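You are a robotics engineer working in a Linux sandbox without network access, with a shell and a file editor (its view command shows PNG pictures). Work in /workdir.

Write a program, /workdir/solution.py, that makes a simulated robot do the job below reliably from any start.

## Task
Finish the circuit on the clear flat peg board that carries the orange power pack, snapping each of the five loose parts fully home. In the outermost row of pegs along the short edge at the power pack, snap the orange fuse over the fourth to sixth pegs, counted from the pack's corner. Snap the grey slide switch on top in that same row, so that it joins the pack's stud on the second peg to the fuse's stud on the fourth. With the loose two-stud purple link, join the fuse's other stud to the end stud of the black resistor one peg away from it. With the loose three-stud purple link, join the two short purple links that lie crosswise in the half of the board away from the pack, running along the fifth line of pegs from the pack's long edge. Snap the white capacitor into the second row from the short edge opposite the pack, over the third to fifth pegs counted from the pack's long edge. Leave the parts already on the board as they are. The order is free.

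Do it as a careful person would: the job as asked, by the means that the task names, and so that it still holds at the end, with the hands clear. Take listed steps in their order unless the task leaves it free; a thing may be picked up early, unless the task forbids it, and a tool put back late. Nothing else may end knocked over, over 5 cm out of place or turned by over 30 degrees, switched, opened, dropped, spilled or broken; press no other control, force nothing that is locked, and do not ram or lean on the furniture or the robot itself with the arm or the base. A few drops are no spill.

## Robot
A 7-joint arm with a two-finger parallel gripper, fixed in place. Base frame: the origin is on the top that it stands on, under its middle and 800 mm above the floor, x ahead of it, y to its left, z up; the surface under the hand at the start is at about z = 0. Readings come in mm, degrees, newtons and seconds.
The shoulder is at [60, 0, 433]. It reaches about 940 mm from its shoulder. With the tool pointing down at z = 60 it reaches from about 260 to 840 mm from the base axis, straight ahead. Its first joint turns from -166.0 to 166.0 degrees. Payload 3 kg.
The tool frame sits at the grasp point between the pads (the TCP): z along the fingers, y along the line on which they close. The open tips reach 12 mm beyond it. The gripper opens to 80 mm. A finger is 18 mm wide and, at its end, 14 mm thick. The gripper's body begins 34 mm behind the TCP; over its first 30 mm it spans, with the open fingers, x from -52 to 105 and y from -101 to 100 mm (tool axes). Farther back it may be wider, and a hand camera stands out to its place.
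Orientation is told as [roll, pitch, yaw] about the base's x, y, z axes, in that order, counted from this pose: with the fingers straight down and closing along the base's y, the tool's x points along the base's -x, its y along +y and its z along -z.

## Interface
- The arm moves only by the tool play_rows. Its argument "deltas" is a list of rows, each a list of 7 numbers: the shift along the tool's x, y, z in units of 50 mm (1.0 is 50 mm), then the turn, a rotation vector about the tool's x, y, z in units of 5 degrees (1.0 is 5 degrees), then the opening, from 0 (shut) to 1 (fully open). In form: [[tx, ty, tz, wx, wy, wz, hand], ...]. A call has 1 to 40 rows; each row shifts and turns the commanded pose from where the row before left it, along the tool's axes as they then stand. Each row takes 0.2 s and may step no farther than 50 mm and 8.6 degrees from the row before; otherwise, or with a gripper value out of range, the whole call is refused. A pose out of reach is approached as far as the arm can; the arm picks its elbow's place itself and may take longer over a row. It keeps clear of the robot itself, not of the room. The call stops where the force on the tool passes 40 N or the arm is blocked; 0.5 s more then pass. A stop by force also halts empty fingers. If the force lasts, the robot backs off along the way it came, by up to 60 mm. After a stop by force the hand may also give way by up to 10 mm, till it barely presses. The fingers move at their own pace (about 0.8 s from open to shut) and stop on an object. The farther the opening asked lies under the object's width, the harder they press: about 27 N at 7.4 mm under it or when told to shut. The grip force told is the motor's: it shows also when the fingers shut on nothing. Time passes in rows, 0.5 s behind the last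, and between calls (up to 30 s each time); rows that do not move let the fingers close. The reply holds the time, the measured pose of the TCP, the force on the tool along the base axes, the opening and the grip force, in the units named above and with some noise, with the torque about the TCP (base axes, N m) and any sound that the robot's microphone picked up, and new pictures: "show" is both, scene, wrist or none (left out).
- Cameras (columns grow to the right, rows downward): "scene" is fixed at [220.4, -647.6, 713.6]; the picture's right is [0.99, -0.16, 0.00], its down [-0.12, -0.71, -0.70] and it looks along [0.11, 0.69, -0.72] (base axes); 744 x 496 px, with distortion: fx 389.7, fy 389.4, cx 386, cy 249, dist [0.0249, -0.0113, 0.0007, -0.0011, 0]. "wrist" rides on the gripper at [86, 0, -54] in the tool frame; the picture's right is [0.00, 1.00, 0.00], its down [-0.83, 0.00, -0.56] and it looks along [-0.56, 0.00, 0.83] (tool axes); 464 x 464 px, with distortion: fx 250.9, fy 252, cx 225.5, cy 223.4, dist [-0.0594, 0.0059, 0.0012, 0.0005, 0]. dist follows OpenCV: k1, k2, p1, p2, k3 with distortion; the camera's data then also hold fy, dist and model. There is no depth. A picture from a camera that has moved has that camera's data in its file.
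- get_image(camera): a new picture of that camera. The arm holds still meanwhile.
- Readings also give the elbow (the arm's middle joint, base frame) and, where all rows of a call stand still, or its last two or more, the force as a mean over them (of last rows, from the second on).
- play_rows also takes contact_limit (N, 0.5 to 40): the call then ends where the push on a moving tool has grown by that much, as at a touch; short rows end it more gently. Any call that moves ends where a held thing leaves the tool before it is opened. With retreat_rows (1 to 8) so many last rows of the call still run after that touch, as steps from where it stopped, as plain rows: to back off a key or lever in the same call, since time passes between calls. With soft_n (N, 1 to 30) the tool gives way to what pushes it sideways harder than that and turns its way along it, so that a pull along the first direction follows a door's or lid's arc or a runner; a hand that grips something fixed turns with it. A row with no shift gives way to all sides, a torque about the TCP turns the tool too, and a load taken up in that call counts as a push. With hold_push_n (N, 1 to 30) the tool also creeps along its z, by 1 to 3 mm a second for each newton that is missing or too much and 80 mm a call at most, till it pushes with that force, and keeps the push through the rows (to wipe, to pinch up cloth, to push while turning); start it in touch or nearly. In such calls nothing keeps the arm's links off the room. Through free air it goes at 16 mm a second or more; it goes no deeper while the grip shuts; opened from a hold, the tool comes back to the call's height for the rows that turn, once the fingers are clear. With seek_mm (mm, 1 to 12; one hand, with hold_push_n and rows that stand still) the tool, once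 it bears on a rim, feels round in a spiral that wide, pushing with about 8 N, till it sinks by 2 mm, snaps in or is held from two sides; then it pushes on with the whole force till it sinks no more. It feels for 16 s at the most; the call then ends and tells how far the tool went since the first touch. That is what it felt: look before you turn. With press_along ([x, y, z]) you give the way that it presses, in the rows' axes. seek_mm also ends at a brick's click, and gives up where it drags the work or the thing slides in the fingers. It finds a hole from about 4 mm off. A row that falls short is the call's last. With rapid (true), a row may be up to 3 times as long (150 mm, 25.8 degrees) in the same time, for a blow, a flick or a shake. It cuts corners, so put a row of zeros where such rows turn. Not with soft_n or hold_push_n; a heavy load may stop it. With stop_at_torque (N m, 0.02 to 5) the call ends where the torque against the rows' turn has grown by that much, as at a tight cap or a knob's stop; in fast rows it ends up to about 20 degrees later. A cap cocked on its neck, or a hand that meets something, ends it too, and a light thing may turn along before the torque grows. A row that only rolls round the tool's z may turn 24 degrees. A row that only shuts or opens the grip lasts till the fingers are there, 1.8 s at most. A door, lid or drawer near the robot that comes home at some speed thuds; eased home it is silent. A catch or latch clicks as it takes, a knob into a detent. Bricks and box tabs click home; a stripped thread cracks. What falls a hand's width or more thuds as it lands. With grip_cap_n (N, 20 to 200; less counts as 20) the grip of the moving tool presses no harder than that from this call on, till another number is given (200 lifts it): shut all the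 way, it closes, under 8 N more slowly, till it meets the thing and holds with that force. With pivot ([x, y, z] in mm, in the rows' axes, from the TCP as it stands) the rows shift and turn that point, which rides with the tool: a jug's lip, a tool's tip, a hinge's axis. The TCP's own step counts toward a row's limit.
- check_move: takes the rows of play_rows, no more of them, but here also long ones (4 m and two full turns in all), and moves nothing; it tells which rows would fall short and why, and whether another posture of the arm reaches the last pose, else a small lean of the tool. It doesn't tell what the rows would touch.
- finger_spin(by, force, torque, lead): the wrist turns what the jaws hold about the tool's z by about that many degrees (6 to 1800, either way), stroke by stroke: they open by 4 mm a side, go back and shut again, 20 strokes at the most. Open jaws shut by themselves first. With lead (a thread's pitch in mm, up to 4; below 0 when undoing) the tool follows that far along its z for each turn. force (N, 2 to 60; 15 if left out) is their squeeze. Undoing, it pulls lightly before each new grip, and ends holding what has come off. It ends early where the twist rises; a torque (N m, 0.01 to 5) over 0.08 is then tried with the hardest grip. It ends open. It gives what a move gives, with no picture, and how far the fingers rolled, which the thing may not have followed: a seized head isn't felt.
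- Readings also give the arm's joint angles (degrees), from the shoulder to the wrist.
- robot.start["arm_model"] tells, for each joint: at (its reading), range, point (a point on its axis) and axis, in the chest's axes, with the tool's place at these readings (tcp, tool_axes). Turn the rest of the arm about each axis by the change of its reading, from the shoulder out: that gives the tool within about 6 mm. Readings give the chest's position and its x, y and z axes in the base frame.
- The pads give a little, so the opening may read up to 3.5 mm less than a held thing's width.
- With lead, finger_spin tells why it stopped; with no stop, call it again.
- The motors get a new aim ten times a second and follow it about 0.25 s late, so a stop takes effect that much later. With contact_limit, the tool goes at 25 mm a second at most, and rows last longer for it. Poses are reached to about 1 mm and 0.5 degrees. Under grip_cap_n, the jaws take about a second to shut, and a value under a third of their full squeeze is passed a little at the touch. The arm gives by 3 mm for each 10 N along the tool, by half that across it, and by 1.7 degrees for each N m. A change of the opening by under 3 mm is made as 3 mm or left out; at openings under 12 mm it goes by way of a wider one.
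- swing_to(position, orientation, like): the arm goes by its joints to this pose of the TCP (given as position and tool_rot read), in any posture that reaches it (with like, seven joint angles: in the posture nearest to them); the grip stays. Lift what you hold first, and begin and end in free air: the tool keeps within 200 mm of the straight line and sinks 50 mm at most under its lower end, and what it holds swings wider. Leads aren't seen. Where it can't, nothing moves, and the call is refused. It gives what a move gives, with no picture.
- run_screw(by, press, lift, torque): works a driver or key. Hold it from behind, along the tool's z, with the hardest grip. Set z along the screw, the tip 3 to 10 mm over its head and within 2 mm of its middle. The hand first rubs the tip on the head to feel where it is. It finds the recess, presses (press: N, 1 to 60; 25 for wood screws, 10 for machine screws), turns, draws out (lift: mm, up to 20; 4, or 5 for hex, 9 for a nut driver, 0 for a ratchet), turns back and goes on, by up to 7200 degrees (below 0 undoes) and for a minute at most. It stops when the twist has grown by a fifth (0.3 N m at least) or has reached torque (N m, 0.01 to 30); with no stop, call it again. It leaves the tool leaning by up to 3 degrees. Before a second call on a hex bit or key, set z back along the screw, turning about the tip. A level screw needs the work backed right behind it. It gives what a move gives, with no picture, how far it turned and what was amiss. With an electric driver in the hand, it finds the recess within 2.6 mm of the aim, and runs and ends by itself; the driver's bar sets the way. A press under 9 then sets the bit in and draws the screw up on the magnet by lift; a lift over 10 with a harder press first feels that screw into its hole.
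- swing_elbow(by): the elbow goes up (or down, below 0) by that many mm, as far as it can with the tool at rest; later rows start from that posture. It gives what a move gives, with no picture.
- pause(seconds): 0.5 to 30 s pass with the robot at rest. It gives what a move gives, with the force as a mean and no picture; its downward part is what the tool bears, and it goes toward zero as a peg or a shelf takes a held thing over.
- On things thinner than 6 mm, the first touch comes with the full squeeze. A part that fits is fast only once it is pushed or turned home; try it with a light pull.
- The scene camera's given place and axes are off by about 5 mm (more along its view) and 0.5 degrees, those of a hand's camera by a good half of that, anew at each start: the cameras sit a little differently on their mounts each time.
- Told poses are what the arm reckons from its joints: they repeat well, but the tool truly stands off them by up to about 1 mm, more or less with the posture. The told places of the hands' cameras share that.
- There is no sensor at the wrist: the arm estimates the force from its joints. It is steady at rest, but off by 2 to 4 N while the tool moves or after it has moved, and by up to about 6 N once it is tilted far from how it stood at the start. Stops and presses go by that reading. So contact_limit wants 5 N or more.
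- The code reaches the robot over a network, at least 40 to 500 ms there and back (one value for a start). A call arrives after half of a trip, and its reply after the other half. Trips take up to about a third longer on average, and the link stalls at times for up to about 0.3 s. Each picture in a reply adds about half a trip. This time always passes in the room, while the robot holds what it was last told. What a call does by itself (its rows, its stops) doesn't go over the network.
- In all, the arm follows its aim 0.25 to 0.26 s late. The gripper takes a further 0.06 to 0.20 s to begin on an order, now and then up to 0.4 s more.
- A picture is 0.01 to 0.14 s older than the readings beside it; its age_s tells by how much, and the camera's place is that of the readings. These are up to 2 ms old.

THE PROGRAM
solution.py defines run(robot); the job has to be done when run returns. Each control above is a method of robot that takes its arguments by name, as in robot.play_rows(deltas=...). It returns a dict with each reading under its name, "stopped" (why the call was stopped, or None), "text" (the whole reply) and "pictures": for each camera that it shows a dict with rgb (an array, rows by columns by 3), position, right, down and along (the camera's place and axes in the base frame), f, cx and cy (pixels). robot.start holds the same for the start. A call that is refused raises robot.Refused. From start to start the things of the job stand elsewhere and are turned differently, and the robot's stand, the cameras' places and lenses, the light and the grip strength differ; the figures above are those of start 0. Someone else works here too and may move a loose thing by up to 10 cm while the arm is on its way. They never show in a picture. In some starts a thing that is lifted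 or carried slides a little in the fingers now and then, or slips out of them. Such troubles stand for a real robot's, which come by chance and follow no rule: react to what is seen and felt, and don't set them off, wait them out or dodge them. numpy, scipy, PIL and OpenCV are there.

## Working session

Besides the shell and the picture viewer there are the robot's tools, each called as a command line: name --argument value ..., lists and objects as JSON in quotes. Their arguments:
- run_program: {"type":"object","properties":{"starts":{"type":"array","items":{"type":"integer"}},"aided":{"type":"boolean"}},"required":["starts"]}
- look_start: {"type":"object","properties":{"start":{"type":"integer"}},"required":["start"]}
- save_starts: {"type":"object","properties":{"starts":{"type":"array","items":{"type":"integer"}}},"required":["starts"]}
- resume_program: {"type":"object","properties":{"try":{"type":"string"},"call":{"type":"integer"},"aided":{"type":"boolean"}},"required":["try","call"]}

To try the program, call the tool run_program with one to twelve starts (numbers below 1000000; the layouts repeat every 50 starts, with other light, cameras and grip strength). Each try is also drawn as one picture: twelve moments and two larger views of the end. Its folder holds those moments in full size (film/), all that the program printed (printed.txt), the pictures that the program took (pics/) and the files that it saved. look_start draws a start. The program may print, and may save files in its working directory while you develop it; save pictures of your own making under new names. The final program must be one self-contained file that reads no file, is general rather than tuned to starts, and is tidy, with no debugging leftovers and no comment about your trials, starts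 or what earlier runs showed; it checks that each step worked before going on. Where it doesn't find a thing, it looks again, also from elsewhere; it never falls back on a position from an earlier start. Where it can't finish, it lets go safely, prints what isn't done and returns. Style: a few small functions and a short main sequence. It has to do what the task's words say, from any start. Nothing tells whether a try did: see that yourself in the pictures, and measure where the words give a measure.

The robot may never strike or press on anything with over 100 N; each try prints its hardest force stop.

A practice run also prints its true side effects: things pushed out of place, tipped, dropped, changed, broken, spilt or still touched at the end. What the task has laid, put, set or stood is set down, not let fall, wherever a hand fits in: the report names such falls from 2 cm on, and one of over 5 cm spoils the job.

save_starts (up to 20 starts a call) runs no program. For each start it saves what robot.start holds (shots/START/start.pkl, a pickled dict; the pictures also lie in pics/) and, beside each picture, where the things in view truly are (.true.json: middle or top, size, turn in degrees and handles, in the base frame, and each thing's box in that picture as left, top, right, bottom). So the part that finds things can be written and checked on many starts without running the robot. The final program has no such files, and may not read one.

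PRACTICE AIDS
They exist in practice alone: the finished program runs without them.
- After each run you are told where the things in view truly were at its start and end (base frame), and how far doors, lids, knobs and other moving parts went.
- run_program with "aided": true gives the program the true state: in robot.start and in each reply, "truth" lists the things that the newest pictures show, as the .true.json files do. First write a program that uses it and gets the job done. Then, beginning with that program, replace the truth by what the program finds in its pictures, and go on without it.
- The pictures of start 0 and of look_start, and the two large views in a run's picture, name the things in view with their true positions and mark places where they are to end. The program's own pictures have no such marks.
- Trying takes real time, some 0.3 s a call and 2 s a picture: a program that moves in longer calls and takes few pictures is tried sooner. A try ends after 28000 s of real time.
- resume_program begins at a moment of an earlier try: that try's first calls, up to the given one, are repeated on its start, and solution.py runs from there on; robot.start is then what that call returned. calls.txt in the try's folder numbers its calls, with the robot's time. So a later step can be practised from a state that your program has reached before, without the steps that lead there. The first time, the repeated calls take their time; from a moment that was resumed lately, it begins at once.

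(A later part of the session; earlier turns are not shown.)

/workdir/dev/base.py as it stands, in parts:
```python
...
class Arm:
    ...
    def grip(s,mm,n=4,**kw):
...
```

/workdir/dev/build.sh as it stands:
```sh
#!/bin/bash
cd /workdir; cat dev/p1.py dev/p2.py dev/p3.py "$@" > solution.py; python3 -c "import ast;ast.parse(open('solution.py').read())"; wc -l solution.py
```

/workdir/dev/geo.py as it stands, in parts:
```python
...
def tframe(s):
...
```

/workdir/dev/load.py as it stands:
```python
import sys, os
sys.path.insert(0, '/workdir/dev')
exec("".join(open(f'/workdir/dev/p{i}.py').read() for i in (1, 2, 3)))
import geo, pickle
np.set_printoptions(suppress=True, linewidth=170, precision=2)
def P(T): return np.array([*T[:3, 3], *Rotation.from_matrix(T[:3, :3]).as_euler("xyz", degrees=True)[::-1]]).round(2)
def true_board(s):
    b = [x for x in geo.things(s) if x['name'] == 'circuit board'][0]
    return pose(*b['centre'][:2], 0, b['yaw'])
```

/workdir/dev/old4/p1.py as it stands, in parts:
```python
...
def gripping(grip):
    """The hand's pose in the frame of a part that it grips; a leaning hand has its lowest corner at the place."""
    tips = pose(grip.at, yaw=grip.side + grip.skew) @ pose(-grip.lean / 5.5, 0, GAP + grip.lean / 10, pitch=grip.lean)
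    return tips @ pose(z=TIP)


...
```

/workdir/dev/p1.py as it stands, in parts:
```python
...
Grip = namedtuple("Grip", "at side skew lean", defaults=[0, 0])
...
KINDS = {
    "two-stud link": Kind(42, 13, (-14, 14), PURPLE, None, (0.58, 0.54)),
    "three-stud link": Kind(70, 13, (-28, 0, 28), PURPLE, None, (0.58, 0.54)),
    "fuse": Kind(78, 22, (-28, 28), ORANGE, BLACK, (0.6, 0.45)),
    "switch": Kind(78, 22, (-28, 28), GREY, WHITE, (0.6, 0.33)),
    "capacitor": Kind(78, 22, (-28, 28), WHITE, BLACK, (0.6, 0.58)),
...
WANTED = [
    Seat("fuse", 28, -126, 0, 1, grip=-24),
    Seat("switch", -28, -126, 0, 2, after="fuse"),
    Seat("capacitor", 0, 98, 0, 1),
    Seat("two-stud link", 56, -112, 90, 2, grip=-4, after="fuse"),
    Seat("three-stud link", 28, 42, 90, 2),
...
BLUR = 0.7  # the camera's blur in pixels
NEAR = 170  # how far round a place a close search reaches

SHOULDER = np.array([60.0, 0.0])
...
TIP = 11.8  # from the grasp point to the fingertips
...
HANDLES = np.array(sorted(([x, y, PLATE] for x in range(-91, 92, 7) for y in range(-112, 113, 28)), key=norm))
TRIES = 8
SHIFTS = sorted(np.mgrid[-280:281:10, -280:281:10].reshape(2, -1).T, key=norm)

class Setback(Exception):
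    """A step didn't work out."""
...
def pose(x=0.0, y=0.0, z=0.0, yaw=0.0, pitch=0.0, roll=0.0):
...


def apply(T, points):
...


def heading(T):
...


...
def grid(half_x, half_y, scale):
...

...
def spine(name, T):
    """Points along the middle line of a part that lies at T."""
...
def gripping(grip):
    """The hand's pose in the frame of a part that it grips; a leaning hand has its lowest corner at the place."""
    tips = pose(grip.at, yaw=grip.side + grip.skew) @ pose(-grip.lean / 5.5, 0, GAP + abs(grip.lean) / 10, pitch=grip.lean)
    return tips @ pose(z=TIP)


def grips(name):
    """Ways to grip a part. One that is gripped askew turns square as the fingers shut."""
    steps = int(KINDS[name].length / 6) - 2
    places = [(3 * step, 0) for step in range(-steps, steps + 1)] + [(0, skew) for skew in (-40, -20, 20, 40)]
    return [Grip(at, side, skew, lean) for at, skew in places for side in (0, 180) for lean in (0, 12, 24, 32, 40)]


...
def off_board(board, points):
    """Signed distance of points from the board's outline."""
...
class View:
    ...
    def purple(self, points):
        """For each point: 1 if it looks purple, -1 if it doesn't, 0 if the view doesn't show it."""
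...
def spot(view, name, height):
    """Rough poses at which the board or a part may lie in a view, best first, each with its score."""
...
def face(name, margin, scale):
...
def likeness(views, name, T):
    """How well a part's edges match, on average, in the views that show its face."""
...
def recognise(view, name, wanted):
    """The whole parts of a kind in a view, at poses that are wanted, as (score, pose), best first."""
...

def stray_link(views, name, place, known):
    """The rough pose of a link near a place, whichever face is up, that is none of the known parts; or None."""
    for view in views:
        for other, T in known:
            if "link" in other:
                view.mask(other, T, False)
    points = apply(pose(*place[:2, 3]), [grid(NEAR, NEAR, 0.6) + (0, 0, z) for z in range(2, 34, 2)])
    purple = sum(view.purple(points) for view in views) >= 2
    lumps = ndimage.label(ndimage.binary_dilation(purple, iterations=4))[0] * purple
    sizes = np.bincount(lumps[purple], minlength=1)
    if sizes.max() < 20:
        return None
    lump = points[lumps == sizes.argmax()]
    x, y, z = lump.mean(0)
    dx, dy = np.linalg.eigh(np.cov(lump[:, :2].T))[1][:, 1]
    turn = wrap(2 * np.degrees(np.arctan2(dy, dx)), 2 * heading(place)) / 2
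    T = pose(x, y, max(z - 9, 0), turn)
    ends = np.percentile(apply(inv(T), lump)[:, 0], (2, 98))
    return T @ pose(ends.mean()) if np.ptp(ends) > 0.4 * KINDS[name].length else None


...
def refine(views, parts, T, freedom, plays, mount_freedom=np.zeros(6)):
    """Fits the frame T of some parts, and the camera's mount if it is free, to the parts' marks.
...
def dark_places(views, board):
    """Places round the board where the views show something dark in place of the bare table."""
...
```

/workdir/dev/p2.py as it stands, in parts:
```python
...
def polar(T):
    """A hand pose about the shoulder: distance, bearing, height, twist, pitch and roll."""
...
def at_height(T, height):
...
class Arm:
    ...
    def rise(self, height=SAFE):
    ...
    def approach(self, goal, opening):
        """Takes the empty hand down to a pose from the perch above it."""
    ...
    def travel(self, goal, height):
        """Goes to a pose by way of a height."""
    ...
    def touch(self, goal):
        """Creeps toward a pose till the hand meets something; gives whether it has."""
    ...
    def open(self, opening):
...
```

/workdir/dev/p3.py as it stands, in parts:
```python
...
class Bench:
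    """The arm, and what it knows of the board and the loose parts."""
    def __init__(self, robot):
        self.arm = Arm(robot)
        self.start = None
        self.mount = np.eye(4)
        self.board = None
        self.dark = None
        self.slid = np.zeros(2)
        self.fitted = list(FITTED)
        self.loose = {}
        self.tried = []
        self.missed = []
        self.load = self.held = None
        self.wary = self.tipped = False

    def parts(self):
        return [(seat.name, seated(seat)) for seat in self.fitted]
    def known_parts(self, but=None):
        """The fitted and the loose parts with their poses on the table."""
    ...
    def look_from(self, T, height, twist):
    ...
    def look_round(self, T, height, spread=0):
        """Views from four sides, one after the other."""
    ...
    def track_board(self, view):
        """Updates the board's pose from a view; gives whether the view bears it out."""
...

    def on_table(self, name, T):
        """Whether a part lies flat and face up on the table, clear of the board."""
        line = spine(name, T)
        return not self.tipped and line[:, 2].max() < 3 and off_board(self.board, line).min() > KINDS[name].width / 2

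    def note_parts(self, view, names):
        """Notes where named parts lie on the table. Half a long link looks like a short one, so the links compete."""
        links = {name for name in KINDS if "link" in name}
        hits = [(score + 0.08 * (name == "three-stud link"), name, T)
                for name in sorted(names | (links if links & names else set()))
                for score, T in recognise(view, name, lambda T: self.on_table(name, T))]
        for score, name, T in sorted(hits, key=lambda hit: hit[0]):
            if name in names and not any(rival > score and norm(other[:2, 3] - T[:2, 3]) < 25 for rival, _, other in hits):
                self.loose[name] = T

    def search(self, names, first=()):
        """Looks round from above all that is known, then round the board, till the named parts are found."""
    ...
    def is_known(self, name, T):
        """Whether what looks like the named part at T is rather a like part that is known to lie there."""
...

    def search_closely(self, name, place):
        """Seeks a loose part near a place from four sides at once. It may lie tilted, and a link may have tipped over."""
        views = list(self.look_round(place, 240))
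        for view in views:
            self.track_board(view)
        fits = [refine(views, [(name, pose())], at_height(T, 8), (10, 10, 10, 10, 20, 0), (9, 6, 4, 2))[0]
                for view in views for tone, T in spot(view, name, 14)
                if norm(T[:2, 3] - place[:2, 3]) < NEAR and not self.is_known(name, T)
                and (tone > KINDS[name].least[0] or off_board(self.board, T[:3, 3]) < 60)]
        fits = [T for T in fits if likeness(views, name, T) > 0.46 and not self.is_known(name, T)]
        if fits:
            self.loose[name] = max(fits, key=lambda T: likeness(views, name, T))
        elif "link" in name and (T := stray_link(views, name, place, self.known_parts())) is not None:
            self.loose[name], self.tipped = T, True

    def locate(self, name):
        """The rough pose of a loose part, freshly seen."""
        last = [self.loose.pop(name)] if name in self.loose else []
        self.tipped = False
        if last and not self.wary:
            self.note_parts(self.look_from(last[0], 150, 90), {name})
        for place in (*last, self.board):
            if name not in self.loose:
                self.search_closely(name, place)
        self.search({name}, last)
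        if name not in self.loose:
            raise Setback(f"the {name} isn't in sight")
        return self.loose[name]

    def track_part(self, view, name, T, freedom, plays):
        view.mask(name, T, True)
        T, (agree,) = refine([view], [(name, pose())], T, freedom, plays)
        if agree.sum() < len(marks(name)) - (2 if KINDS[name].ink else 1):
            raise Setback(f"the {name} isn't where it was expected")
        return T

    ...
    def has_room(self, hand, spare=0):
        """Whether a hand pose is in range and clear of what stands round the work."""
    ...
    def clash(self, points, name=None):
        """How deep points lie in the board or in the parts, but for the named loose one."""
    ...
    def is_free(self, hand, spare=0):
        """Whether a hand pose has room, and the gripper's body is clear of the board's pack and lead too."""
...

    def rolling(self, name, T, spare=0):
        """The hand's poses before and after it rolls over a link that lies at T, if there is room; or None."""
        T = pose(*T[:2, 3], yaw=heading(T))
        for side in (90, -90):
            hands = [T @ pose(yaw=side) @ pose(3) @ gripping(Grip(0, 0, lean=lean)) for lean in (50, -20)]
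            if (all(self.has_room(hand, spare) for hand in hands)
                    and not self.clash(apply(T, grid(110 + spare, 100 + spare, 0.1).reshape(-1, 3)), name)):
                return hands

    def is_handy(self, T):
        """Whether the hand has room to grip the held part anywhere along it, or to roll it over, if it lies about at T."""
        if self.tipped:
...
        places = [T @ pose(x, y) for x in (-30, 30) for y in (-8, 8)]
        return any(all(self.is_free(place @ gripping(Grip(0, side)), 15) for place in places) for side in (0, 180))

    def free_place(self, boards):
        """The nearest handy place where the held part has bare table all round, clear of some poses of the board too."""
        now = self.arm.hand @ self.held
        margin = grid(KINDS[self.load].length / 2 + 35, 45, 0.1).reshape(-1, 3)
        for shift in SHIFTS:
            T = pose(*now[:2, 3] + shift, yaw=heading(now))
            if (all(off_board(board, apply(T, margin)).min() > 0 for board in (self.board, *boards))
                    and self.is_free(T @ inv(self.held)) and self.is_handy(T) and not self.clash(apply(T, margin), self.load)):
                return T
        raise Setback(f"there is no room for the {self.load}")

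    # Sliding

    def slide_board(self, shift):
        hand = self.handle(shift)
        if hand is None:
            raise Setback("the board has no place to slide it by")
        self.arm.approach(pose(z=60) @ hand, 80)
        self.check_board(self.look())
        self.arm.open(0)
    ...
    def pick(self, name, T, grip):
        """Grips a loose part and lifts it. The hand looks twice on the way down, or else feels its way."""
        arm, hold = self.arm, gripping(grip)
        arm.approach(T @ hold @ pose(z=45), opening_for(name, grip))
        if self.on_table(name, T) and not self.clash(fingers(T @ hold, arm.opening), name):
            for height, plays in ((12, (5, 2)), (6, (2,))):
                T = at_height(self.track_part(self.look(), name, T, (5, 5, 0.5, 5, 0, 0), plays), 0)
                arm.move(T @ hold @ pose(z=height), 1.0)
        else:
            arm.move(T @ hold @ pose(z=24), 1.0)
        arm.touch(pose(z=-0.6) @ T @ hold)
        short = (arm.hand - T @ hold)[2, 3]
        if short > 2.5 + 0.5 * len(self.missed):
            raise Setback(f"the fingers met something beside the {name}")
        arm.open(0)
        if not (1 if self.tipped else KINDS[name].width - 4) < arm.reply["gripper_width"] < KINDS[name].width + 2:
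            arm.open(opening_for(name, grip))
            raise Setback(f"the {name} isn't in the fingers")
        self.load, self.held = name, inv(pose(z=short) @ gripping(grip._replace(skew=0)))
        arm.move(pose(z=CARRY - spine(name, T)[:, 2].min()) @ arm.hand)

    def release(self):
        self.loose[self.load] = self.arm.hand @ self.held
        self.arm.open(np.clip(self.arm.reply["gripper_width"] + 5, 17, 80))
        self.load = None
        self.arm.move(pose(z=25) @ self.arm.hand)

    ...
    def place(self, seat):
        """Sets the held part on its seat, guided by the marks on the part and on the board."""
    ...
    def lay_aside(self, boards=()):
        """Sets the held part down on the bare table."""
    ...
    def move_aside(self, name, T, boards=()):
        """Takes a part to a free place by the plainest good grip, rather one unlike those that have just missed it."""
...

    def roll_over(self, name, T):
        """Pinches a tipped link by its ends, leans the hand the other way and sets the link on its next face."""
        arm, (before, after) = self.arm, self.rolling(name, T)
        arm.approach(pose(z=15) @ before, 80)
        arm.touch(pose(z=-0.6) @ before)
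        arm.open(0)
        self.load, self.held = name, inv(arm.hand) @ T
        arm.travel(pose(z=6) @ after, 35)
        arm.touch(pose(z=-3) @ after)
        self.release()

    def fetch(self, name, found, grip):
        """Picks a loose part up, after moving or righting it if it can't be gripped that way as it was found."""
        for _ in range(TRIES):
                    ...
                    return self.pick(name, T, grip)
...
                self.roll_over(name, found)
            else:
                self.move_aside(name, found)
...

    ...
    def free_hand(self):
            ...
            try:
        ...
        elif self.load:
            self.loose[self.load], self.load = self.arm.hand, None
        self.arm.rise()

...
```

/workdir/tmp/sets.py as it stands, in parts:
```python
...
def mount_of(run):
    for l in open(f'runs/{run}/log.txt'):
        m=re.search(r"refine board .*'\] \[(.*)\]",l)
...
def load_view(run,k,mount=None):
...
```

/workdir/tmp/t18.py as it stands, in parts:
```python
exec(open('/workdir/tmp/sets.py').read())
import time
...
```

```bash
cd /workdir; python3 dev/L.py 038_start16 | head -12; python3 dev/L.py 038_start16 92 104; for s in 63 59; do python3 dev/L.py 038_start$s; done; grep -A9 ROLL runs/038_start63/log.txt | head -12 | cut -c1-190
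```

```text
 ON BOARD three-stud link [269.9 200.2 0.3 0.2 0. ] rel [337. -93. 0. 164.] 
 ROLL three-stud link [330. 250.4 0. 0.2]
 ROLL three-stud link [329.6 270.2 0. 0. ]
 ON BOARD two-stud link [783.4 324. 10.2 2.7 0. ] rel [-191. -70. 10. 167.] TIPPED
 PICK two-stud link (-6 180 0 12) trouble 10.0
#102 pick/approach/travel/move t224.8 [741.1 311.1 129.1] [-0.4 4.8 -177.8] F [0.4 0.3 0.2] w 35.3 0.0 stopped in row 3: the force on the tool passed its limit at 40 N (t
!! SETBACK stopped in row 3: the force on the tool passed its limit at 40 N (the readings are from after the stop)
 ON BOARD three-stud link [330.5 288.4 -0.8 0.1 0.3] rel [ 253. -159. -1. 164.] 
 ROLL three-stud link [330.8 259.4 0. 0.1]
 ON BOARD three-stud link [330.3 279.2 -1. 0.2 0. ] rel [ 256. -151. -1. 164.] 
 ON BOARD two-stud link [784.8 324.5 11.7 3.9 0. ] rel [-193. -70. 12. 168.] TIPPED
 PICK two-stud link (-9 180 0 12) trouble 10.0
 refine board [ 619.03 203.24 0. -163.93 0. 0. ] [32/32] 
 refine board [ 618.69 203.02 0. -163.86 0. 0. ] [32/32] 
 refine board [ 618.97 203.17 0. -163.8 0. 0. ] [12/12] 
 refine board [ 619.11 203.28 0. -163.88 0. 0. ] [32/32] 
 ON BOARD two-stud link [783.4 324. 10.2 2.7 0. ] rel [-191. -70. 10. 167.] TIPPED
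#102 pick/approach/travel/move t224.8 [741.1 311.1 129.1] [-0.4 4.8 -177.8] F [0.4 0.3 0.2] w 35.3 0.0 stopped in row 3: the force on the tool passed its limit at 40 N (t
!! SETBACK stopped in row 3: the force on the tool passed its limit at 40 N (the readings are from after the stop)
 ROLL three-stud link [399.6 179. 0. 90.3]
 ROLL three-stud link [419. 180.6 0. 90. ]
 ROLL two-stud link [260.3 299.7 0. 89.9]
 ROLL three-stud link [430.7 -1.2 0. -0.1]
 ROLL three-stud link [431.8 16.9 0. 0. ]
 ROLL two-stud link [259.3 329.9 0. -0.3]
   ROLL three-stud link [399.6 179.    0.   90.3]
#36 approach/soar/rise/move t98.8 [399.2, 179.0, 94.9] [0.3, -0.2, 90.3] F [-0.3, -0.7, 1.1] w 17.3 0.0 
#37 roll_over/approach/soar/move t100.2 [399.5, 179.0, 149.9] [-0.2, 0.0, 90.3] F [-0.8, 0.8, 1.2] w 17.3 0.0 
#38 roll_over/approach/soar/swing t103.1 [402.1, 178.7, 150.2] [-0.2, 0.0, 0.4] F [0.2, 0.3, 0.0] w 17.3 0.0 
#39 roll_over/approach/travel/move t105.7 [403.4, 179.4, 94.7] [0.6, 50.0, 0.5] F [-2.2, 0.0, 0.0] w 79.9 0.1 
#40 roll_over/approach/travel/move t107.1 [402.5, 179.2, 30.3] [0.0, 50.1, 0.6] F [-1.9, 0.9, -0.6] w 79.9 0.1 
#41 survey/roll_over/roll_over/touch t111.1 [402.1, 179.5, 15.4] [-0.3, 49.9, 0.0] F [-1.8, 1.7, -0.8] w 79.9 0.0 
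#42 survey/roll_over/roll_over/open t113.3 [402.1, 179.5, 15.4] [-0.3, 49.9, 0.0] F [-1.9, 1.6, -0.8] w 69.5 30.8  mean force: [-1.83, 1.71, -0.87]
#43 roll_over/travel/rise/move t114.6 [401.9, 179.3, 35.1] [-0.3, 49.9, 0.0] F [-2.3, 1.6, -1.3] w 69.5 30.8 
#44 roll_over/roll_over/travel/move t118.7 [402.6, 178.8, 35.3] [-0.2, -20.2, 0.2] F [1.3, 1.0, 1.2] w 69.5 31.0 
--
   ROLL three-stud link [419.  180.6   0.   90. ]
```

```bash
cd /workdir; grep -n "seen\|ON BOARD\|PIC" runs/038_start16/log.txt | awk -F: '$1<150' | cut -c1-170 | sed -n 8,60p
```

```text
17:#16 survey/survey/look_from/look PIC wrist
19:#18 survey/survey/look_from/look PIC wrist
21:#20 survey/survey/look_from/look PIC wrist
23:   seen two-stud link [(1.24, [789.0, 326.0, 0.0, 7.0])]
24:   seen capacitor [(1.47, [559.0, 420.0, 0.0, 90.0])]
25:   seen three-stud link [(1.34, [269.0, 199.0, 0.0, 0.0])]
26:   seen two-stud link [(1.34, [255.0, 199.0, 0.0, 0.0]), (1.23, [268.0, 319.0, 0.0, 0.0])]
27:   seen fuse [(1.51, [479.0, 420.0, 0.0, 90.0])]
29:#22 survey/search/look_from/look PIC wrist
31:#24 survey/search/look_from/look PIC wrist
33:#26 survey/search/look_from/look PIC wrist
35:#28 survey/search/look_from/look PIC wrist
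37:#30 survey/search/look_from/look PIC wrist
39:#32 survey/search/look_from/look PIC wrist
41:#34 survey/search/look_from/look PIC wrist
43:#36 survey/search/look_from/look PIC wrist
45:#38 survey/search/look_from/look PIC wrist
46:   seen switch [(1.36, [399.0, 421.0, 0.0, 90.0])]
48:#40 survey/locate/look_from/look PIC wrist
49:   seen two-stud link [(1.35, [269.0, 320.0, 0.0, 0.0])]
51:#42 search_closely/search_closely/look_from/look PIC wrist
53:#44 search_closely/search_closely/look_from/look PIC wrist
55:#46 search_closely/search_closely/look_from/look PIC wrist
57:#48 search_closely/search_closely/look_from/look PIC wrist
62:   ON BOARD three-stud link [269.9 200.2   0.3   0.2   0. ] rel [337. -93.   0. 164.] 
63:   PICK three-stud link (0, 0, 0, 12) trouble 0.0
93:#77 survey/locate/look_from/look PIC wrist
94:   seen three-stud link [(1.44, [330.0, 270.0, 0.0, 0.0])]
95:   seen two-stud link [(1.38, [270.0, 319.0, 0.0, 0.0])]
111:#92 survey/locate/look_from/look PIC wrist
113:#94 search_closely/search_closely/look_from/look PIC wrist
115:#96 search_closely/search_closely/look_from/look PIC wrist
117:#98 search_closely/search_closely/look_from/look PIC wrist
119:#100 search_closely/search_closely/look_from/look PIC wrist
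124:   ON BOARD two-stud link [783.4 324.   10.2   2.7   0. ] rel [-191.  -70.   10.  167.] TIPPED
125:   PICK two-stud link (-6, 180, 0, 12) trouble 10.0
130:#104 persist/survey/survey PIC scene
133:#107 survey/find_board/look_from/look PIC wrist
136:#109 survey/survey/look_from/look PIC wrist
138:#111 survey/survey/look_from/look PIC wrist
140:#113 survey/survey/look_from/look PIC wrist
142:#115 survey/survey/look_from/look PIC wrist
144:#117 survey/survey/look_from/look PIC wrist
146:#119 survey/survey/look_from/look PIC wrist
148:#121 survey/survey/look_from/look PIC wrist
```

```bash
cd /workdir; cat > tmp/t19.py <<'E'
exec(open('/workdir/tmp/sets.py').read())
REF={'three-stud link':(270,-50),'two-stud link':(270,70),'switch':(400,170),'fuse':(480,170),'capacitor':(560,170)}
done=set()
for run in sorted(os.listdir('runs'),reverse=True):
    s=int(run.split('start')[1])
    if not os.path.exists(f'runs/{run}/log.txt') or s in done or s%50>19: continue
    m=mount_of(run)
    log=open(f'runs/{run}/log.txt').read()
    ks=[int(k) for k in re.findall(r'#(\d+) \S*survey/(?:survey/)?look_from/look\S* PIC',log)][:4]
    if m is None or len(ks)<4: continue
    done.add(s)
    views=[load_view(run,k,m)[0] for k in ks]; B=true_board(s%50); dark=cKDTree(dark_places(views,B)[:,:2])
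    R,t=geo.tframe(s%50); loose=np.array([R@np.array(v)+t for v in REF.values()]); line=f'{run} loose-dark {dark.query(loose)[0].min():.0f}'
    for v in views:
        for name in REF:
            for sc,T in recognise(v,name,lambda T: off_board(B,spine(name,T)).min()>KINDS[name].width/2):
                if norm(loose-T[:2,3],axis=1).min()>25: line+=f' | {name[:5]} {sc:.2f} {(R.T@(T[:2,3]-t)).round()} d{dark.query(T[:2,3])[0]:.0f}'
                elif norm(loose[list(REF).index(name)]-T[:2,3])>25 and 'link' not in name: line+=f' | WRONG {name} {sc:.2f}'
    print(line,flush=True)
E
timeout 570 python3 tmp/t19.py
```

```text
038_start63 loose-dark 269
038_start59 loose-dark 333
038_start16 loose-dark 272 | two-s 1.24 [789.  76.] d31
033_start114 loose-dark 294
033_start108 loose-dark 311
033_start107 loose-dark 148
033_start105 loose-dark 291
033_start103 loose-dark 254
033_start100 loose-dark 140
032_start9 loose-dark 319
032_start13 loose-dark 268
032_start10 loose-dark 274
030_start66 loose-dark 271 | two-s 1.17 [791.  75.] d28
030_start60 loose-dark 276
026_start7 loose-dark 148
026_start5 loose-dark 283
026_start14 loose-dark 284
026_start0 loose-dark 147
012_start4 loose-dark 267
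012_start2 loose-dark 270
```

```bash
cd /workdir; python3 - <<'E'
def rep(a,b,cnt=1):
    global s
    assert s.count(a)==cnt,(a,s.count(a))
    s=s.replace(a,b)
p='dev/p1.py'; s=open(p).read()
rep('''def stray_link(views, name, place, known):
    """The rough pose of a link near a place, whichever face is up, that is none of the known parts; or None."""''','''def stray_link(views, name, place, known, wanted):
    """The rough pose of a link at wanted points near a place, whichever face is up, that isn't known; or None."""''')
rep("[grid(NEAR, NEAR, 0.6) + (0, 0, z) for z in range(2, 34, 2)]","[grid(120, 120, 0.6) + (0, 0, z) for z in range(2, 34, 2)]")
rep("    purple = sum(view.purple(points) for view in views) >= 2\n","    purple = (sum(view.purple(points) for view in views) >= 2) & wanted(points[0])\n")
rep("NEAR = 170  # how far round a place a close search reaches\n","")
open(p,'w').write(s)
p='dev/p3.py'; s=open(p).read()
rep('''        self.loose = {}
''','''        self.loose = {}
        self.touched = {}
''')
rep('''    def on_table(self, name, T):''','''    def is_open(self, points):
        """Which points lie on the board or on the open table, not among the things that stand round."""
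        return (off_board(self.board, points) < 10) | (self.dark.query(points[..., :2])[0] > 50)

    def on_table(self, name, T):''')
rep("lambda T: self.on_table(name, T))]","lambda T: self.on_table(name, T) and self.is_open(T[:3, 3]))]")
old=s[s.index("    def search_closely("):s.index("    def track_part(")]
rep(old,'''    def search_closely(self, name, place):
        """Seeks a loose part near a place from four sides at once. It may lie tilted, and a link may have tipped over."""
        views = list(self.look_round(place, 240))
        for view in views:
            self.track_board(view)
        fits = [refine(views, [(name, pose())], at_height(T, 8), (10, 10, 10, 10, 20, 0), (9, 6, 4, 2))[0]
                for view in views for tone, T in spot(view, name, 14)
                if norm(T[:2, 3] - place[:2, 3]) < 170 and self.is_open(T[:3, 3]) and not self.is_known(name, T)
                and (tone > KINDS[name].least[0] or off_board(self.board, T[:3, 3]) < 60)]
        fits = [T for T in fits if likeness(views, name, T) > 0.46 and not self.is_known(name, T)]
        if fits:
            self.loose[name] = max(fits, key=lambda T: likeness(views, name, T))
        elif "link" in name and name in self.touched:
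            if (T := stray_link(views, name, self.touched[name], self.known_parts(), self.is_open)) is not None:
                self.loose[name], self.tipped = T, True

    def locate(self, name):
        """The rough pose of a loose part, freshly seen."""
        last = self.loose.pop(name, self.touched.get(name, self.board))
        self.tipped = False
        if not self.wary:
            self.note_parts(self.look_from(last, 150, 90), {name})
        if name not in self.loose:
            self.search_closely(name, last)
        self.search({name}, [last])
        if name not in self.loose:
            raise Setback(f"the {name} isn't in sight")
        return self.loose[name]

''')
rep('''        arm, hold = self.arm, gripping(grip)
''','''        arm, hold = self.arm, gripping(grip)
        if not self.has_room(T @ hold):
            raise Setback(f"the hand has no room at the {name}")
        self.touched[name] = T
''')
rep("        self.loose[self.load] = self.arm.hand @ self.held\n","        self.loose[self.load] = self.touched[self.load] = self.arm.hand @ self.held\n")
rep("            self.loose[self.load], self.load = self.arm.hand, None\n","            self.loose[self.load] = self.touched[self.load] = self.arm.hand\n            self.load = None\n")
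open(p,'w').write(s)
E
cat > dev/x5.py <<'E'

# ---- development: tips both links first
_survey = Bench.survey
def tip(self, name, T):
    arm = self.arm; hands = self.rolling(name, T)
    if not hands: return
    T = hands[0] @ inv(gripping(Grip(0, 0, lean=50))) @ pose(-3)
    before, after = [T @ gripping(Grip(0, 0, lean=lean)) for lean in (50, -32)]
    arm.approach(pose(z=15) @ before, 80); arm.touch(before); arm.open(0)
    arm.travel(pose(z=8) @ after, 35); arm.touch(pose(z=-3) @ after); arm.open(80); arm.rise()
def survey(self):
    _survey(self)
    for name in ("three-stud link", "two-stud link"):
        T = self.locate(name); self.tipped = True
        self.move_aside(name, T)
        tip(self, name, self.loose[name])
    self.fitted += [s for s in WANTED if "link" not in s.name]; self.tried += [s for s in WANTED if "link" not in s.name]
Bench.survey = survey
def _fit(self, seat):
    self.fetch(seat.name, self.locate(seat.name), Grip(0, 180)); print(_spy.n, "righted", seat.name); self.lay_aside()
Bench.fit = _fit
E
dev/build.sh dev/dbg.py dev/x5.py
```

```text
1190 solution.py
```

run_program --starts '[16,63,59]' --aided true

```text
start 16: the program ran to its end; ended at 269 s after 143 calls; force stops 1, the hardest at 40 N; side effects: link f tipped; pressed on front post with the arm or base; picture: runs/039_start16/film.png
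truly, at the start (base frame, mm): circuit board middle [619.0, 203.0, 4.0], turned -164.0 degrees; tapped resistor middle [569.0, 174.0, 10.0], turned -164.0 degrees; short link middle [598.0, 124.0, 10.0], turned -164.0 degrees; short link middle [558.0, 214.0, 17.0], turned -164.0 degrees; short link middle [609.0, 186.0, 10.0], turned -164.0 degrees; resistor module middle [546.0, 255.0, 10.0], turned -164.0 degrees; tapped resistor middle [650.0, 197.0, 10.0], turned -164.0 degrees; tapped resistor middle [573.0, 263.0, 10.0], turned -164.0 degrees; short link middle [569.0, 276.0, 17.0], turned -164.0 degrees; short link middle [638.0, 237.0, 17.0], turned -164.0 degrees; lower medium link middle [634.0, 251.0, 10.0], turned -164.0 degrees; short link middle [640.0, 282.0, 10.0], turned -164.0 degrees; red led module middle [815.0, 182.0, 150.0], turned -90.0 degrees; jack plug middle [675.0, 299.0, 35.0], turned -164.0 degrees; short link middle [803.0, 210.0, 110.0], turned -90.0 degrees; power pack middle [659.0, 317.0, 16.0], turned -164.0 degrees
truly, at the end (base frame, mm): circuit board middle [619.0, 203.0, 4.0], turned -164.0 degrees; upper medium link middle [380.0, 94.0, 5.0], turned 83.0 degrees; tapped resistor middle [569.0, 174.0, 10.0], turned -164.0 degrees; short link middle [558.0, 214.0, 17.0], turned -164.0 degrees; short link middle [598.0, 124.0, 10.0], turned -164.0 degrees; resistor module middle [546.0, 255.0, 10.0], turned -164.0 degrees; short link middle [609.0, 186.0, 10.0], turned -164.0 degrees; short link middle [270.0, 320.0, 5.0], turned -90.0 degrees; tapped resistor middle [573.0, 263.0, 10.0], turned -164.0 degrees; short link middle [569.0, 276.0, 17.0], turned -164.0 degrees; tapped resistor middle [650.0, 197.0, 10.0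], turned -164.0 degrees; short link middle [638.0, 237.0, 17.0], turned -164.0 degrees; lower medium link middle [634.0, 251.0, 10.0], turned -164.0 degrees; short link middle [640.0, 282.0, 10.0], turned -164.0 degrees; slide switch module middle [400.0, 420.0, 5.0], turned -90.0 degrees; main switch middle [400.0, 423.0, 12.0], slid to 0.0 (shut 0.0, open 6.0)
truly, parts that move: main switch slides from 0 (shut) to 6 (open) mm: 0 at the start, 0 to 0 on the way, 0 at the end
# 61 Setback: stopped in row 4: the arm was blocked (forearm on something outside); the commanded pose is now the measured one
# 63 Setback: stopped in row 2: the arm was blocked (forearm on something outside); the commanded pose is now the measured one
# 65 Setback: stopped in row 2: the arm was blocked (forearm on something outside); the commanded pose is now the measured one
# 67 Setback: stopped in row 2: the arm was blocked (forearm on something outside); the commanded pose is now the measured one
# 69 Setback: stopped in row 2: the arm was blocked (forearm on something outside); the commanded pose is now the measured one
# 71 Setback: stopped in row 2: the arm was blocked (forearm on something outside); the commanded pose is now the measured one
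# 73 Setback: stopped in row 2: the arm was blocked (forearm on something outside); the commanded pose is now the measured one
# 127 Setback: stopped in row 4: the arm was blocked (forearm on something outside); the commanded pose is now the measured one
# 129 Setback: stopped in row 2: the arm was blocked (forearm on something outside); the commanded pose is now the measured one
# 131 Setback: stopped in row 2: the arm was blocked (forearm on something outside); the commanded pose is now the measured one
# 133 Setback: stopped in row 2: the arm was blocked (forearm on something outside); the commanded pose is now the measured one
# 135 Setback: stopped in row 2: the arm was blocked (forearm on something outside); the commanded pose is now the measured one
# 137 Setback: stopped in row 2: the arm was blocked (forearm on something outside); the commanded pose is now the measured one
# 139 Setback: stopped in row 2: the arm was blocked (forearm on something outside); the commanded pose is now the measured one
# 141 Setback: stopped in row 2: the arm was blocked (forearm on something outside); the commanded pose is now the measured one
# 143 Setback: stopped in row 2: the arm was blocked (forearm on something outside); the commanded pose is now the measured one
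Not done: the fuse isn't snapped home.
Not done: the switch isn't snapped home.
Not done: the capacitor isn't snapped home.
Not done: the two-stud link isn't snapped home.
Not done: the three-stud link isn't snapped home.

start 63: the program ran to its end; ended at 577 s after 276 calls; force stops 0; side effects: none; picture: runs/039_start63/film.png
truly, at the start (base frame, mm): circuit board middle [479.0, 560.0, 4.0], turned 33.0 degrees; main switch middle [127.0, 450.0, 12.0], slid to 0.0 (shut 0.0, open 6.0); slide switch module middle [130.0, 450.0, 5.0], turned 0.0 degrees; fuse module middle [130.0, 530.0, 5.0], turned 0.0 degrees; capacitor module middle [130.0, 610.0, 6.0], turned 0.0 degrees; short link middle [230.0, 320.0, 5.0], turned 0.0 degrees
truly, at the end (base frame, mm): circuit board middle [479.0, 560.0, 4.0], turned 33.0 degrees; upper medium link middle [373.0, 243.0, 5.0], turned 0.0 degrees; lead middle [457.0, 417.0, 43.0]; jack plug middle [453.0, 452.0, 35.0], turned 33.0 degrees; power pack middle [474.0, 440.0, 16.0], turned 33.0 degrees; short link middle [481.0, 478.0, 10.0], turned 33.0 degrees; lower medium link middle [478.0, 510.0, 10.0], turned 33.0 degrees; short link middle [470.0, 521.0, 17.0], turned 33.0 degrees; short link middle [548.0, 504.0, 17.0], turned 33.0 degrees; tapped resistor middle [540.0, 516.0, 10.0], turned 33.0 degrees; main switch middle [127.0, 450.0, 12.0], slid to 0.0 (shut 0.0, open 6.0); slide switch module middle [130.0, 450.0, 5.0], turned 0.0 degrees; tapped resistor middle [448.0, 557.0, 10.0], turned 33.0 degrees; resistor module middle [564.0, 531.0, 10.0], turned 33.0 degrees; short link middle [483.0, 579.0, 10.0], turned 33.0 degrees; short link middle [541.0, 567.0, 17.0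], turned 33.0 degrees
truly, parts that move: main switch slides from 0 (shut) to 6 (open) mm: 0 at the start, 0 to 0 on the way, 0 at the end
# 146 Setback: a pose is out of reach
169 righted two-stud link
# 170 Setback: stopped in row 1: the arm was blocked (arm near the robot's body); the commanded pose is now the measured one
# 172 201 righted two-stud link
267 righted three-stud link
Snapped home: the fuse.
Snapped home: the switch.
Snapped home: the capacitor.
Not done: the two-stud link isn't snapped home.
Not done: the three-stud link isn't snapped home.

start 59: the program ran to its end; ended at 802 s after 397 calls; force stops 1, the hardest at 40 N; side effects: none; picture: runs/039_start59/film.png
truly, at the start (base frame, mm): circuit board middle [474.0, -287.0, 4.0], turned -51.0 degrees; main switch middle [400.0, 173.0, 12.0], slid to 0.0 (shut 0.0, open 6.0); fuse module middle [480.0, 170.0, 5.0], turned -90.0 degrees; slide switch module middle [400.0, 170.0, 5.0], turned -90.0 degrees; capacitor module middle [560.0, 170.0, 6.0], turned -90.0 degrees; short link middle [270.0, 70.0, 5.0], turned -90.0 degrees; upper medium link middle [270.0, -50.0, 5.0], turned -90.0 degrees; medium link middle [781.0, 72.0, 43.0], turned -90.0 degrees; short link middle [803.0, -12.0, 110.0], turned -90.0 degrees; short link middle [803.0, -40.0, 110.0], turned -90.0 degrees; red led module middle [815.0, -68.0, 150.0], turned -90.0 degrees
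truly, at the end (base frame, mm): circuit board middle [474.0, -287.0, 4.0], turned -51.0 degrees; upper medium link middle [431.0, 12.0, 5.0], turned -92.0 degrees; main switch middle [400.0, 173.0, 12.0], slid to 0.0 (shut 0.0, open 6.0); slide switch module middle [400.0, 170.0, 5.0], turned -90.0 degrees; fuse module middle [480.0, 170.0, 5.0], turned -90.0 degrees; capacitor module middle [560.0, 170.0, 6.0], turned -90.0 degrees; tapped resistor middle [467.0, -257.0, 10.0], turned -51.0 degrees; short link middle [435.0, -283.0, 17.0], turned -51.0 degrees; lead middle [329.0, -281.0, 43.0]; lower medium link middle [424.0, -292.0, 10.0], turned -51.0 degrees; power pack middle [354.0, -295.0, 16.0], turned -51.0 degrees; short link middle [494.0, -289.0, 10.0], turned -51.0 degrees; short link middle [555.0, -276.0, 10.0], turned -51.0 degrees; medium link middle [781.0, 72.0, 43.0], turned -90.0 degrees; tapped resistor middle [520.0, -322.0, 10.0], turned -51.0 degrees; short link middle [803.0, -12.0, 110.0], turned -90.0 degrees
truly, parts that move: main switch slides from 0 (shut) to 6 (open) mm: 0 at the start, 0 to 0 on the way, 0 at the end
# 281 Setback: the two-stud link can't be brought to hand
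322 righted two-stud link
388 righted three-stud link
Snapped home: the fuse.
Snapped home: the switch.
Snapped home: the capacitor.
Not done: the two-stud link isn't snapped home.
Not done: the three-stud link isn't snapped home.
```

```bash
cd /workdir; for s in 16 63 59; do echo == $s; python3 dev/L.py 039_start$s | cut -c1-110; done
```

```text
== 16
 ON BOARD three-stud link [269.6 200. -0.4 0.2 0. ] rel [336. -92. -0. 164.] 
#61 survey/tip/rise/move t137.1 [377.9 78.0 83.2] [0.1 -31.8 91.0] F [0.5 -2.1 -0.2] w 80.1 0.0 stopped in row
!! SETBACK stopped in row 4: the arm was blocked (forearm on something outside)
#63 free_hand/rise/move t139.6 [379.0 78.9 82.8] [0.0 -32.0 91.1] F [0.4 -1.2 0.6] w 80.1 0.0 stopped in row 2
!! SETBACK stopped in row 2: the arm was blocked (forearm on something outside)
#65 free_hand/rise/move t141.6 [379.4 81.7 85.0] [-0.1 -32.2 91.6] F [1.0 -2.0 1.2] w 80.1 0.1 stopped in row 
!! SETBACK stopped in row 2: the arm was blocked (forearm on something outside)
#67 free_hand/rise/move t143.6 [379.2 84.5 86.5] [0.0 -32.3 91.9] F [1.6 -2.1 1.8] w 80.1 0.1 stopped in row 2
!! SETBACK stopped in row 2: the arm was blocked (forearm on something outside)
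#69 free_hand/rise/move t145.5 [379.2 86.5 87.8] [0.0 -32.4 92.3] F [1.1 -1.7 1.5] w 80.1 0.0 stopped in row 2
!! SETBACK stopped in row 2: the arm was blocked (forearm on something outside)
#71 free_hand/rise/move t147.8 [378.2 92.6 91.8] [0.0 -32.7 93.0] F [0.8 -1.2 1.6] w 80.1 0.0 stopped in row 2
!! SETBACK stopped in row 2: the arm was blocked (forearm on something outside)
#73 free_hand/rise/move t149.9 [377.6 96.0 94.0] [0.0 -32.9 93.3] F [1.9 -1.0 1.2] w 80.1 0.0 stopped in row 2
!! SETBACK stopped in row 2: the arm was blocked (forearm on something outside)
 DROP-TRUTH upper [379.0 68.0 5.0] t155
 ON BOARD three-stud link [379.1 68.6 3. 0.4 0. ] rel [268. 64. 3. 164.] TIPPED
#125 survey/tip/touch t250.1 [378.8 68.0 15.5] [-0.2 -32.1 90.3] F [2.0 -2.1 1.0] w 69.4 34.1 stopped in row 1
#127 survey/tip/rise/move t253.8 [379.3 72.6 77.0] [-0.3 -32.0 90.9] F [1.3 -2.3 1.0] w 79.5 0.1 stopped in ro
!! SETBACK stopped in row 4: the arm was blocked (forearm on something outside)
#129 free_hand/rise/move t255.7 [379.7 75.1 78.8] [-0.4 -32.1 91.5] F [1.0 -1.7 0.5] w 79.5 0.2 stopped in row
!! SETBACK stopped in row 2: the arm was blocked (forearm on something outside)
#131 free_hand/rise/move t257.6 [379.9 78.8 81.2] [-0.6 -32.3 92.3] F [0.6 -1.0 0.3] w 79.5 0.0 stopped in row
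!! SETBACK stopped in row 2: the arm was blocked (forearm on something outside)
#133 free_hand/rise/move t259.5 [379.2 82.7 83.8] [-0.5 -32.5 92.8] F [1.5 -0.6 0.0] w 79.5 0.0 stopped in row
!! SETBACK stopped in row 2: the arm was blocked (forearm on something outside)
#135 free_hand/rise/move t261.5 [379.5 84.8 85.0] [-0.6 -32.5 93.2] F [1.7 -1.5 -0.3] w 79.5 0.2 stopped in ro
!! SETBACK stopped in row 2: the arm was blocked (forearm on something outside)
#137 free_hand/rise/move t263.4 [379.0 88.5 87.4] [-0.6 -32.7 93.6] F [1.7 -2.0 -0.6] w 79.5 0.1 stopped in ro
!! SETBACK stopped in row 2: the arm was blocked (forearm on something outside)
#139 free_hand/rise/move t265.4 [379.3 90.8 89.4] [-0.7 -32.8 94.0] F [0.7 -2.3 -0.8] w 79.5 0.1 stopped in ro
!! SETBACK stopped in row 2: the arm was blocked (forearm on something outside)
#141 free_hand/rise/move t267.4 [379.0 95.0 92.0] [-0.7 -33.0 94.7] F [0.7 -2.0 -0.1] w 79.5 0.1 stopped in ro
!! SETBACK stopped in row 2: the arm was blocked (forearm on something outside)
#143 rise/move t269.3 [379.1 97.8 93.9] [-0.7 -33.1 95.3] F [0.5 -1.5 0.5] w 79.5 0.1 stopped in row 2: the ar
!! SETBACK stopped in row 2: the arm was blocked (forearm on something outside)
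== 63
 DROP-TRUTH upper [355.0 241.0 5.0] t155
 DROP-TRUTH short [-36.0 328.0 5.0] t155 upper [355.0 241.0 5.0] t155
 DROP-TRUTH short [-36.0 328.0 5.0] t155
 ON BOARD two-stud link [-37.2 328.6 2.3 89.5 0. ] rel [-559. 81. 2. 57.] TIPPED
 ROLL two-stud link [-37.2 328.6 2.3 89.5]
 DROP-TRUTH short [-48.0 328.0 7.0] t90 upper [355.0 241.0 5.0] t155
 DROP-TRUTH short [-48.0 328.0 7.0] t90
 ON BOARD two-stud link [-48.4 329.8 0. 89.5 0. ] rel [-568. 88. 0. 57.] TIPPED
 ROLL two-stud link [-48.4 329.8 0. 89.5]
 ON BOARD two-stud link [-54.4 330.4 0. 89.4 -0. ] rel [-573. 92. 0. 57.] 
#143 pick/approach/soar/move t332.3 [-61.0 334.5 196.6] [0.0 0.1 53.7] F [0.2 0.9 0.3] w 46.4 0.0 out of reach
#144 pick/approach/soar/move t333.4 [-61.0 334.5 196.7] [0.0 0.1 53.7] F [0.3 0.8 0.2] w 46.4 0.1 out of reach
#145 pick/approach/soar/move t334.4 [-61.0 334.5 196.7] [0.0 0.1 53.7] F [0.3 0.8 0.3] w 46.4 0.0 out of reach
#146 pick/approach/soar/move t335.4 [-61.0 334.5 196.7] [0.0 0.1 53.7] F [0.3 0.8 0.2] w 46.4 0.0 out of reach
!! SETBACK a pose is out of reach
 ON BOARD two-stud link [-54.5 330.4 0.2 89.5 -0.5] rel [-573. 92. 0. 57.] 
 DROP-TRUTH upper [355.0 241.0 5.0] t155
#170 lay_aside/carry/travel/move t374.9 [-54.8 331.4 43.8] [-0.1 -0.3 89.6] F [0.7 1.5 -0.7] w 12.2 30.8 stopp
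!! SETBACK stopped in row 1: the arm was blocked (arm near the robots body)
#172 lay_aside/carry/travel/move t377.2 [-54.8 331.5 43.8] [0.0 -0.3 89.6] F [0.5 1.3 -1.2] w 12.2 31.0 stoppe
!! SETBACK stopped in row 1: the arm was blocked (arm near the robots body)
 ON BOARD two-stud link [-55. 330.8 0. 89.3 -0.4] rel [-573. 92. 0. 57.] 
 ON BOARD three-stud link [355. 241. 1.1 91.1 0. ] rel [-276. -203. 1. 59.] TIPPED
 ROLL three-stud link [355. 241. 1.1 91.1]
 DROP-TRUTH upper [366.0 241.0 7.0] t90
 ON BOARD three-stud link [365.2 243.4 1.3 90.5 0. ] rel [-266. -206. 1. 58.] TIPPED
 ROLL three-stud link [365.2 243.4 1.3 90.5]
== 59
 DROP-TRUTH upper [431.0 -4.0 5.0] t155
 DROP-TRUTH short [260.0 327.0 5.0] t155 upper [431.0 -4.0 5.0] t155
 ON BOARD two-stud link [260.7 326.5 1.5 6.7 0. ] rel [-613. 218. 2. 58.] TIPPED
 ROLL two-stud link [260.7 326.5 1.5 6.7]
 DROP-TRUTH short [258.0 346.0 5.0] t155 upper [431.0 -4.0 5.0] t155
 DROP-TRUTH short [258.0 346.0 5.0] t155
 ON BOARD two-stud link [256.2 344.1 1.2 9. 0. ] rel [-630. 225. 1. 60.] TIPPED
 ROLL two-stud link [256.2 344.1 1.2 9. ]
 DROP-TRUTH short [252.0 362.0 5.0] t155 upper [431.0 -4.0 5.0] t155
 DROP-TRUTH short [252.0 362.0 5.0] t155
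 ON BOARD two-stud link [253.2 361. 1.4 13.2 0. ] rel [-645. 233. 1. 65.] TIPPED
 ROLL two-stud link [253.2 361. 1.4 13.2]
 DROP-TRUTH short [249.0 380.0 5.0] t155 upper [431.0 -4.0 5.0] t155
 DROP-TRUTH short [249.0 380.0 5.0] t155
 ON BOARD two-stud link [250.2 379.2 1.3 14. 0. ] rel [-661. 242. 1. 65.] TIPPED
 ROLL two-stud link [250.2 379.2 1.3 14. ]
 DROP-TRUTH short [245.0 398.0 5.0] t155
 ON BOARD two-stud link [247.2 397.6 1.6 12.1 0. ] rel [-677. 251. 2. 63.] TIPPED
 ROLL two-stud link [247.2 397.6 1.6 12.1]
 DROP-TRUTH short [243.0 417.0 5.0] t155
 ON BOARD two-stud link [243.8 416.3 1.6 14.4 0. ] rel [-694. 260. 2. 66.] TIPPED
 ROLL two-stud link [243.8 416.3 1.6 14.4]
 DROP-TRUTH short [240.0 436.0 5.0] t155
 ON BOARD two-stud link [240.3 434.3 1.7 14.4 0. ] rel [-710. 269. 2. 66.] TIPPED
 ROLL two-stud link [240.3 434.3 1.7 14.4]
#245 roll_over/roll_over/release/open t523.0 [239.9 436.4 14.2] [0.1 -20.0 104.5] F [1.1 0.2 -0.2] w 48.3 0.0 
 DROP-TRUTH short [236.0 448.0 5.0] t155
 ON BOARD two-stud link [239.4 448.8 1.6 16.7 0. ] rel [-722. 277. 2. 68.] TIPPED
 ROLL two-stud link [239.4 448.8 1.6 16.7]
 DROP-TRUTH short [235.0 461.0 7.0] t90
 ON BOARD two-stud link [236.6 460.6 0.9 16.5 0. ] rel [-733. 282. 1. 68.] TIPPED
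!! SETBACK the two-stud link cant be brought to hand
 ON BOARD two-stud link [236.4 460.3 0.3 16.7 0. ] rel [-733. 282. 0. 68.] TIPPED
 ROLL two-stud link [236.4 460.3 0.3 16.7]
 ON BOARD two-stud link [235.2 468. -0.3 17.2 0. ] rel [-740. 286. -0. 69.] 
 DROP-TRUTH upper [431.0 -4.0 5.0] t155
 ON BOARD three-stud link [431.3 -4.3 3.4 -0.2 0. ] rel [-248. 144. 3. 51.] TIPPED
 ROLL three-stud link [431.3 -4.3 3.4 -0.2]
 DROP-TRUTH upper [432.0 7.0 7.0] t90
 ON BOARD three-stud link [432. 6.1 0.6 0.1 0. ] rel [-256. 150. 1. 52.] TIPPED
 ROLL three-stud link [432. 6.1 0.6 0.1]
```

```bash
cd /workdir; python3 - <<'E'
def rep(a,b,cnt=1):
    global s
    assert s.count(a)==cnt,(a,s.count(a))
    s=s.replace(a,b)
p='dev/p3.py'; s=open(p).read()
old=s[s.index("    def rolling(self"):s.index("    # Sliding")]
rep(old,'''    def rolling(self, name, T, spare=0):
        """The upright hand pose that takes a link at T by its ends, if the hand can lean to and fro there; or None."""
        for side in (90, -90):
            upright = pose(*T[:2, 3], yaw=heading(T) + side)
            if (abs(polar(upright)[3]) < 25 and all(self.has_room(upright @ pinching(lean), spare) for lean in ROLL)
                    and not self.clash(apply(upright, grid(100 + spare, 110 + spare, 0.1).reshape(-1, 3)), name)):
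                return upright

    def is_handy(self, T):
        """Whether the hand has room to grip the held part anywhere along it, or to roll it over, if it lies about at T."""
        if self.tipped:
            return self.rolling(self.load, T, 20) is not None
        places = [T @ pose(x, y) for x in (-30, 30) for y in (-8, 8)]
        return any(all(self.is_free(place @ gripping(Grip(0, side)), 15) for place in places) for side in (0, 180))

    def free_place(self, boards):
        """The nearest handy place where the held part has bare table all round, clear of some poses of the board too."""
        now = self.arm.hand @ self.held
        margin = grid(KINDS[self.load].length / 2 + 35, 45, 0.1).reshape(-1, 3)
        for shift in SHIFTS:
            bearing = polar(pose(*shift) @ now)[1]
            T = pose(*now[:2, 3] + shift, yaw=bearing + 90 if self.tipped else heading(now))
            if (abs(bearing) < 90 and all(off_board(board, apply(T, margin)).min() > 0 for board in (self.board, *boards))
                    and self.is_free(T @ inv(self.held)) and self.is_handy(T) and not self.clash(apply(T, margin), self.load)):
                return T
        raise Setback(f"there is no room for the {self.load}")

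''')
old=s[s.index("    def roll_over(self"):s.index("    def fetch(")]
rep(old,'''    def roll_over(self, name, upright):
        """Pinches a tipped link by its ends and rolls it onto its next face. The way it rolls changes every second time."""
        arm, (first, last) = self.arm, ROLL if self.rolls % 4 < 2 else ROLL[::-1]
        self.rolls += 1
        arm.approach(pose(z=15) @ upright @ pinching(first), 80)
        arm.touch(upright @ pinching(first))
        arm.open(0)
        self.load, self.held = name, inv(arm.hand) @ self.loose[name]
        arm.travel(pose(z=8) @ upright @ pinching(last), 35)
        arm.touch(pose(z=-2) @ upright @ pinching(last))
        self.release()

''')
rep('''            if self.tipped and self.rolling(name, found):
                self.roll_over(name, found)
''','''            if self.tipped and (upright := self.rolling(name, found)) is not None:
                self.roll_over(name, upright)
''')
rep('''        self.wary = self.tipped = False
''','''        self.wary = self.tipped = False
        self.rolls = 0
''')
open(p,'w').write(s)
p='dev/p1.py'; s=open(p).read()
rep("GAP + abs(grip.lean) / 10","GAP + grip.lean / 10")
rep('''def grips(name):''','''def pinching(lean):
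    """The pose of a leaning hand whose fingertips just clear the table, over a link that lies across at the origin."""
    return pose(-lean / 8, 0, 0.3 + 9 * abs(np.sin(np.radians(lean))), pitch=lean) @ pose(z=TIP)


def grips(name):''')
rep("TRIES = 8\n","ROLL = (50, -20)  # how far the hand can lean either way at the table\nTRIES = 8\n")
rep("np.mgrid[-280:281:10, -280:281:10]","np.mgrid[-350:351:10, -350:351:10]")
open(p,'w').write(s)
p='dev/x5.py'; s=open(p).read()
rep('''    arm = self.arm; hands = self.rolling(name, T)
    if not hands: return
    T = hands[0] @ inv(gripping(Grip(0, 0, lean=50))) @ pose(-3)
    before, after = [T @ gripping(Grip(0, 0, lean=lean)) for lean in (50, -32)]
''','''    arm = self.arm; T = self.rolling(name, T)
    before, after = T @ pose(-3) @ pinching(50), T @ pinching(-32)
''')
open(p,'w').write(s)
E
dev/build.sh dev/dbg.py dev/x5.py
```

```text
1196 solution.py
```

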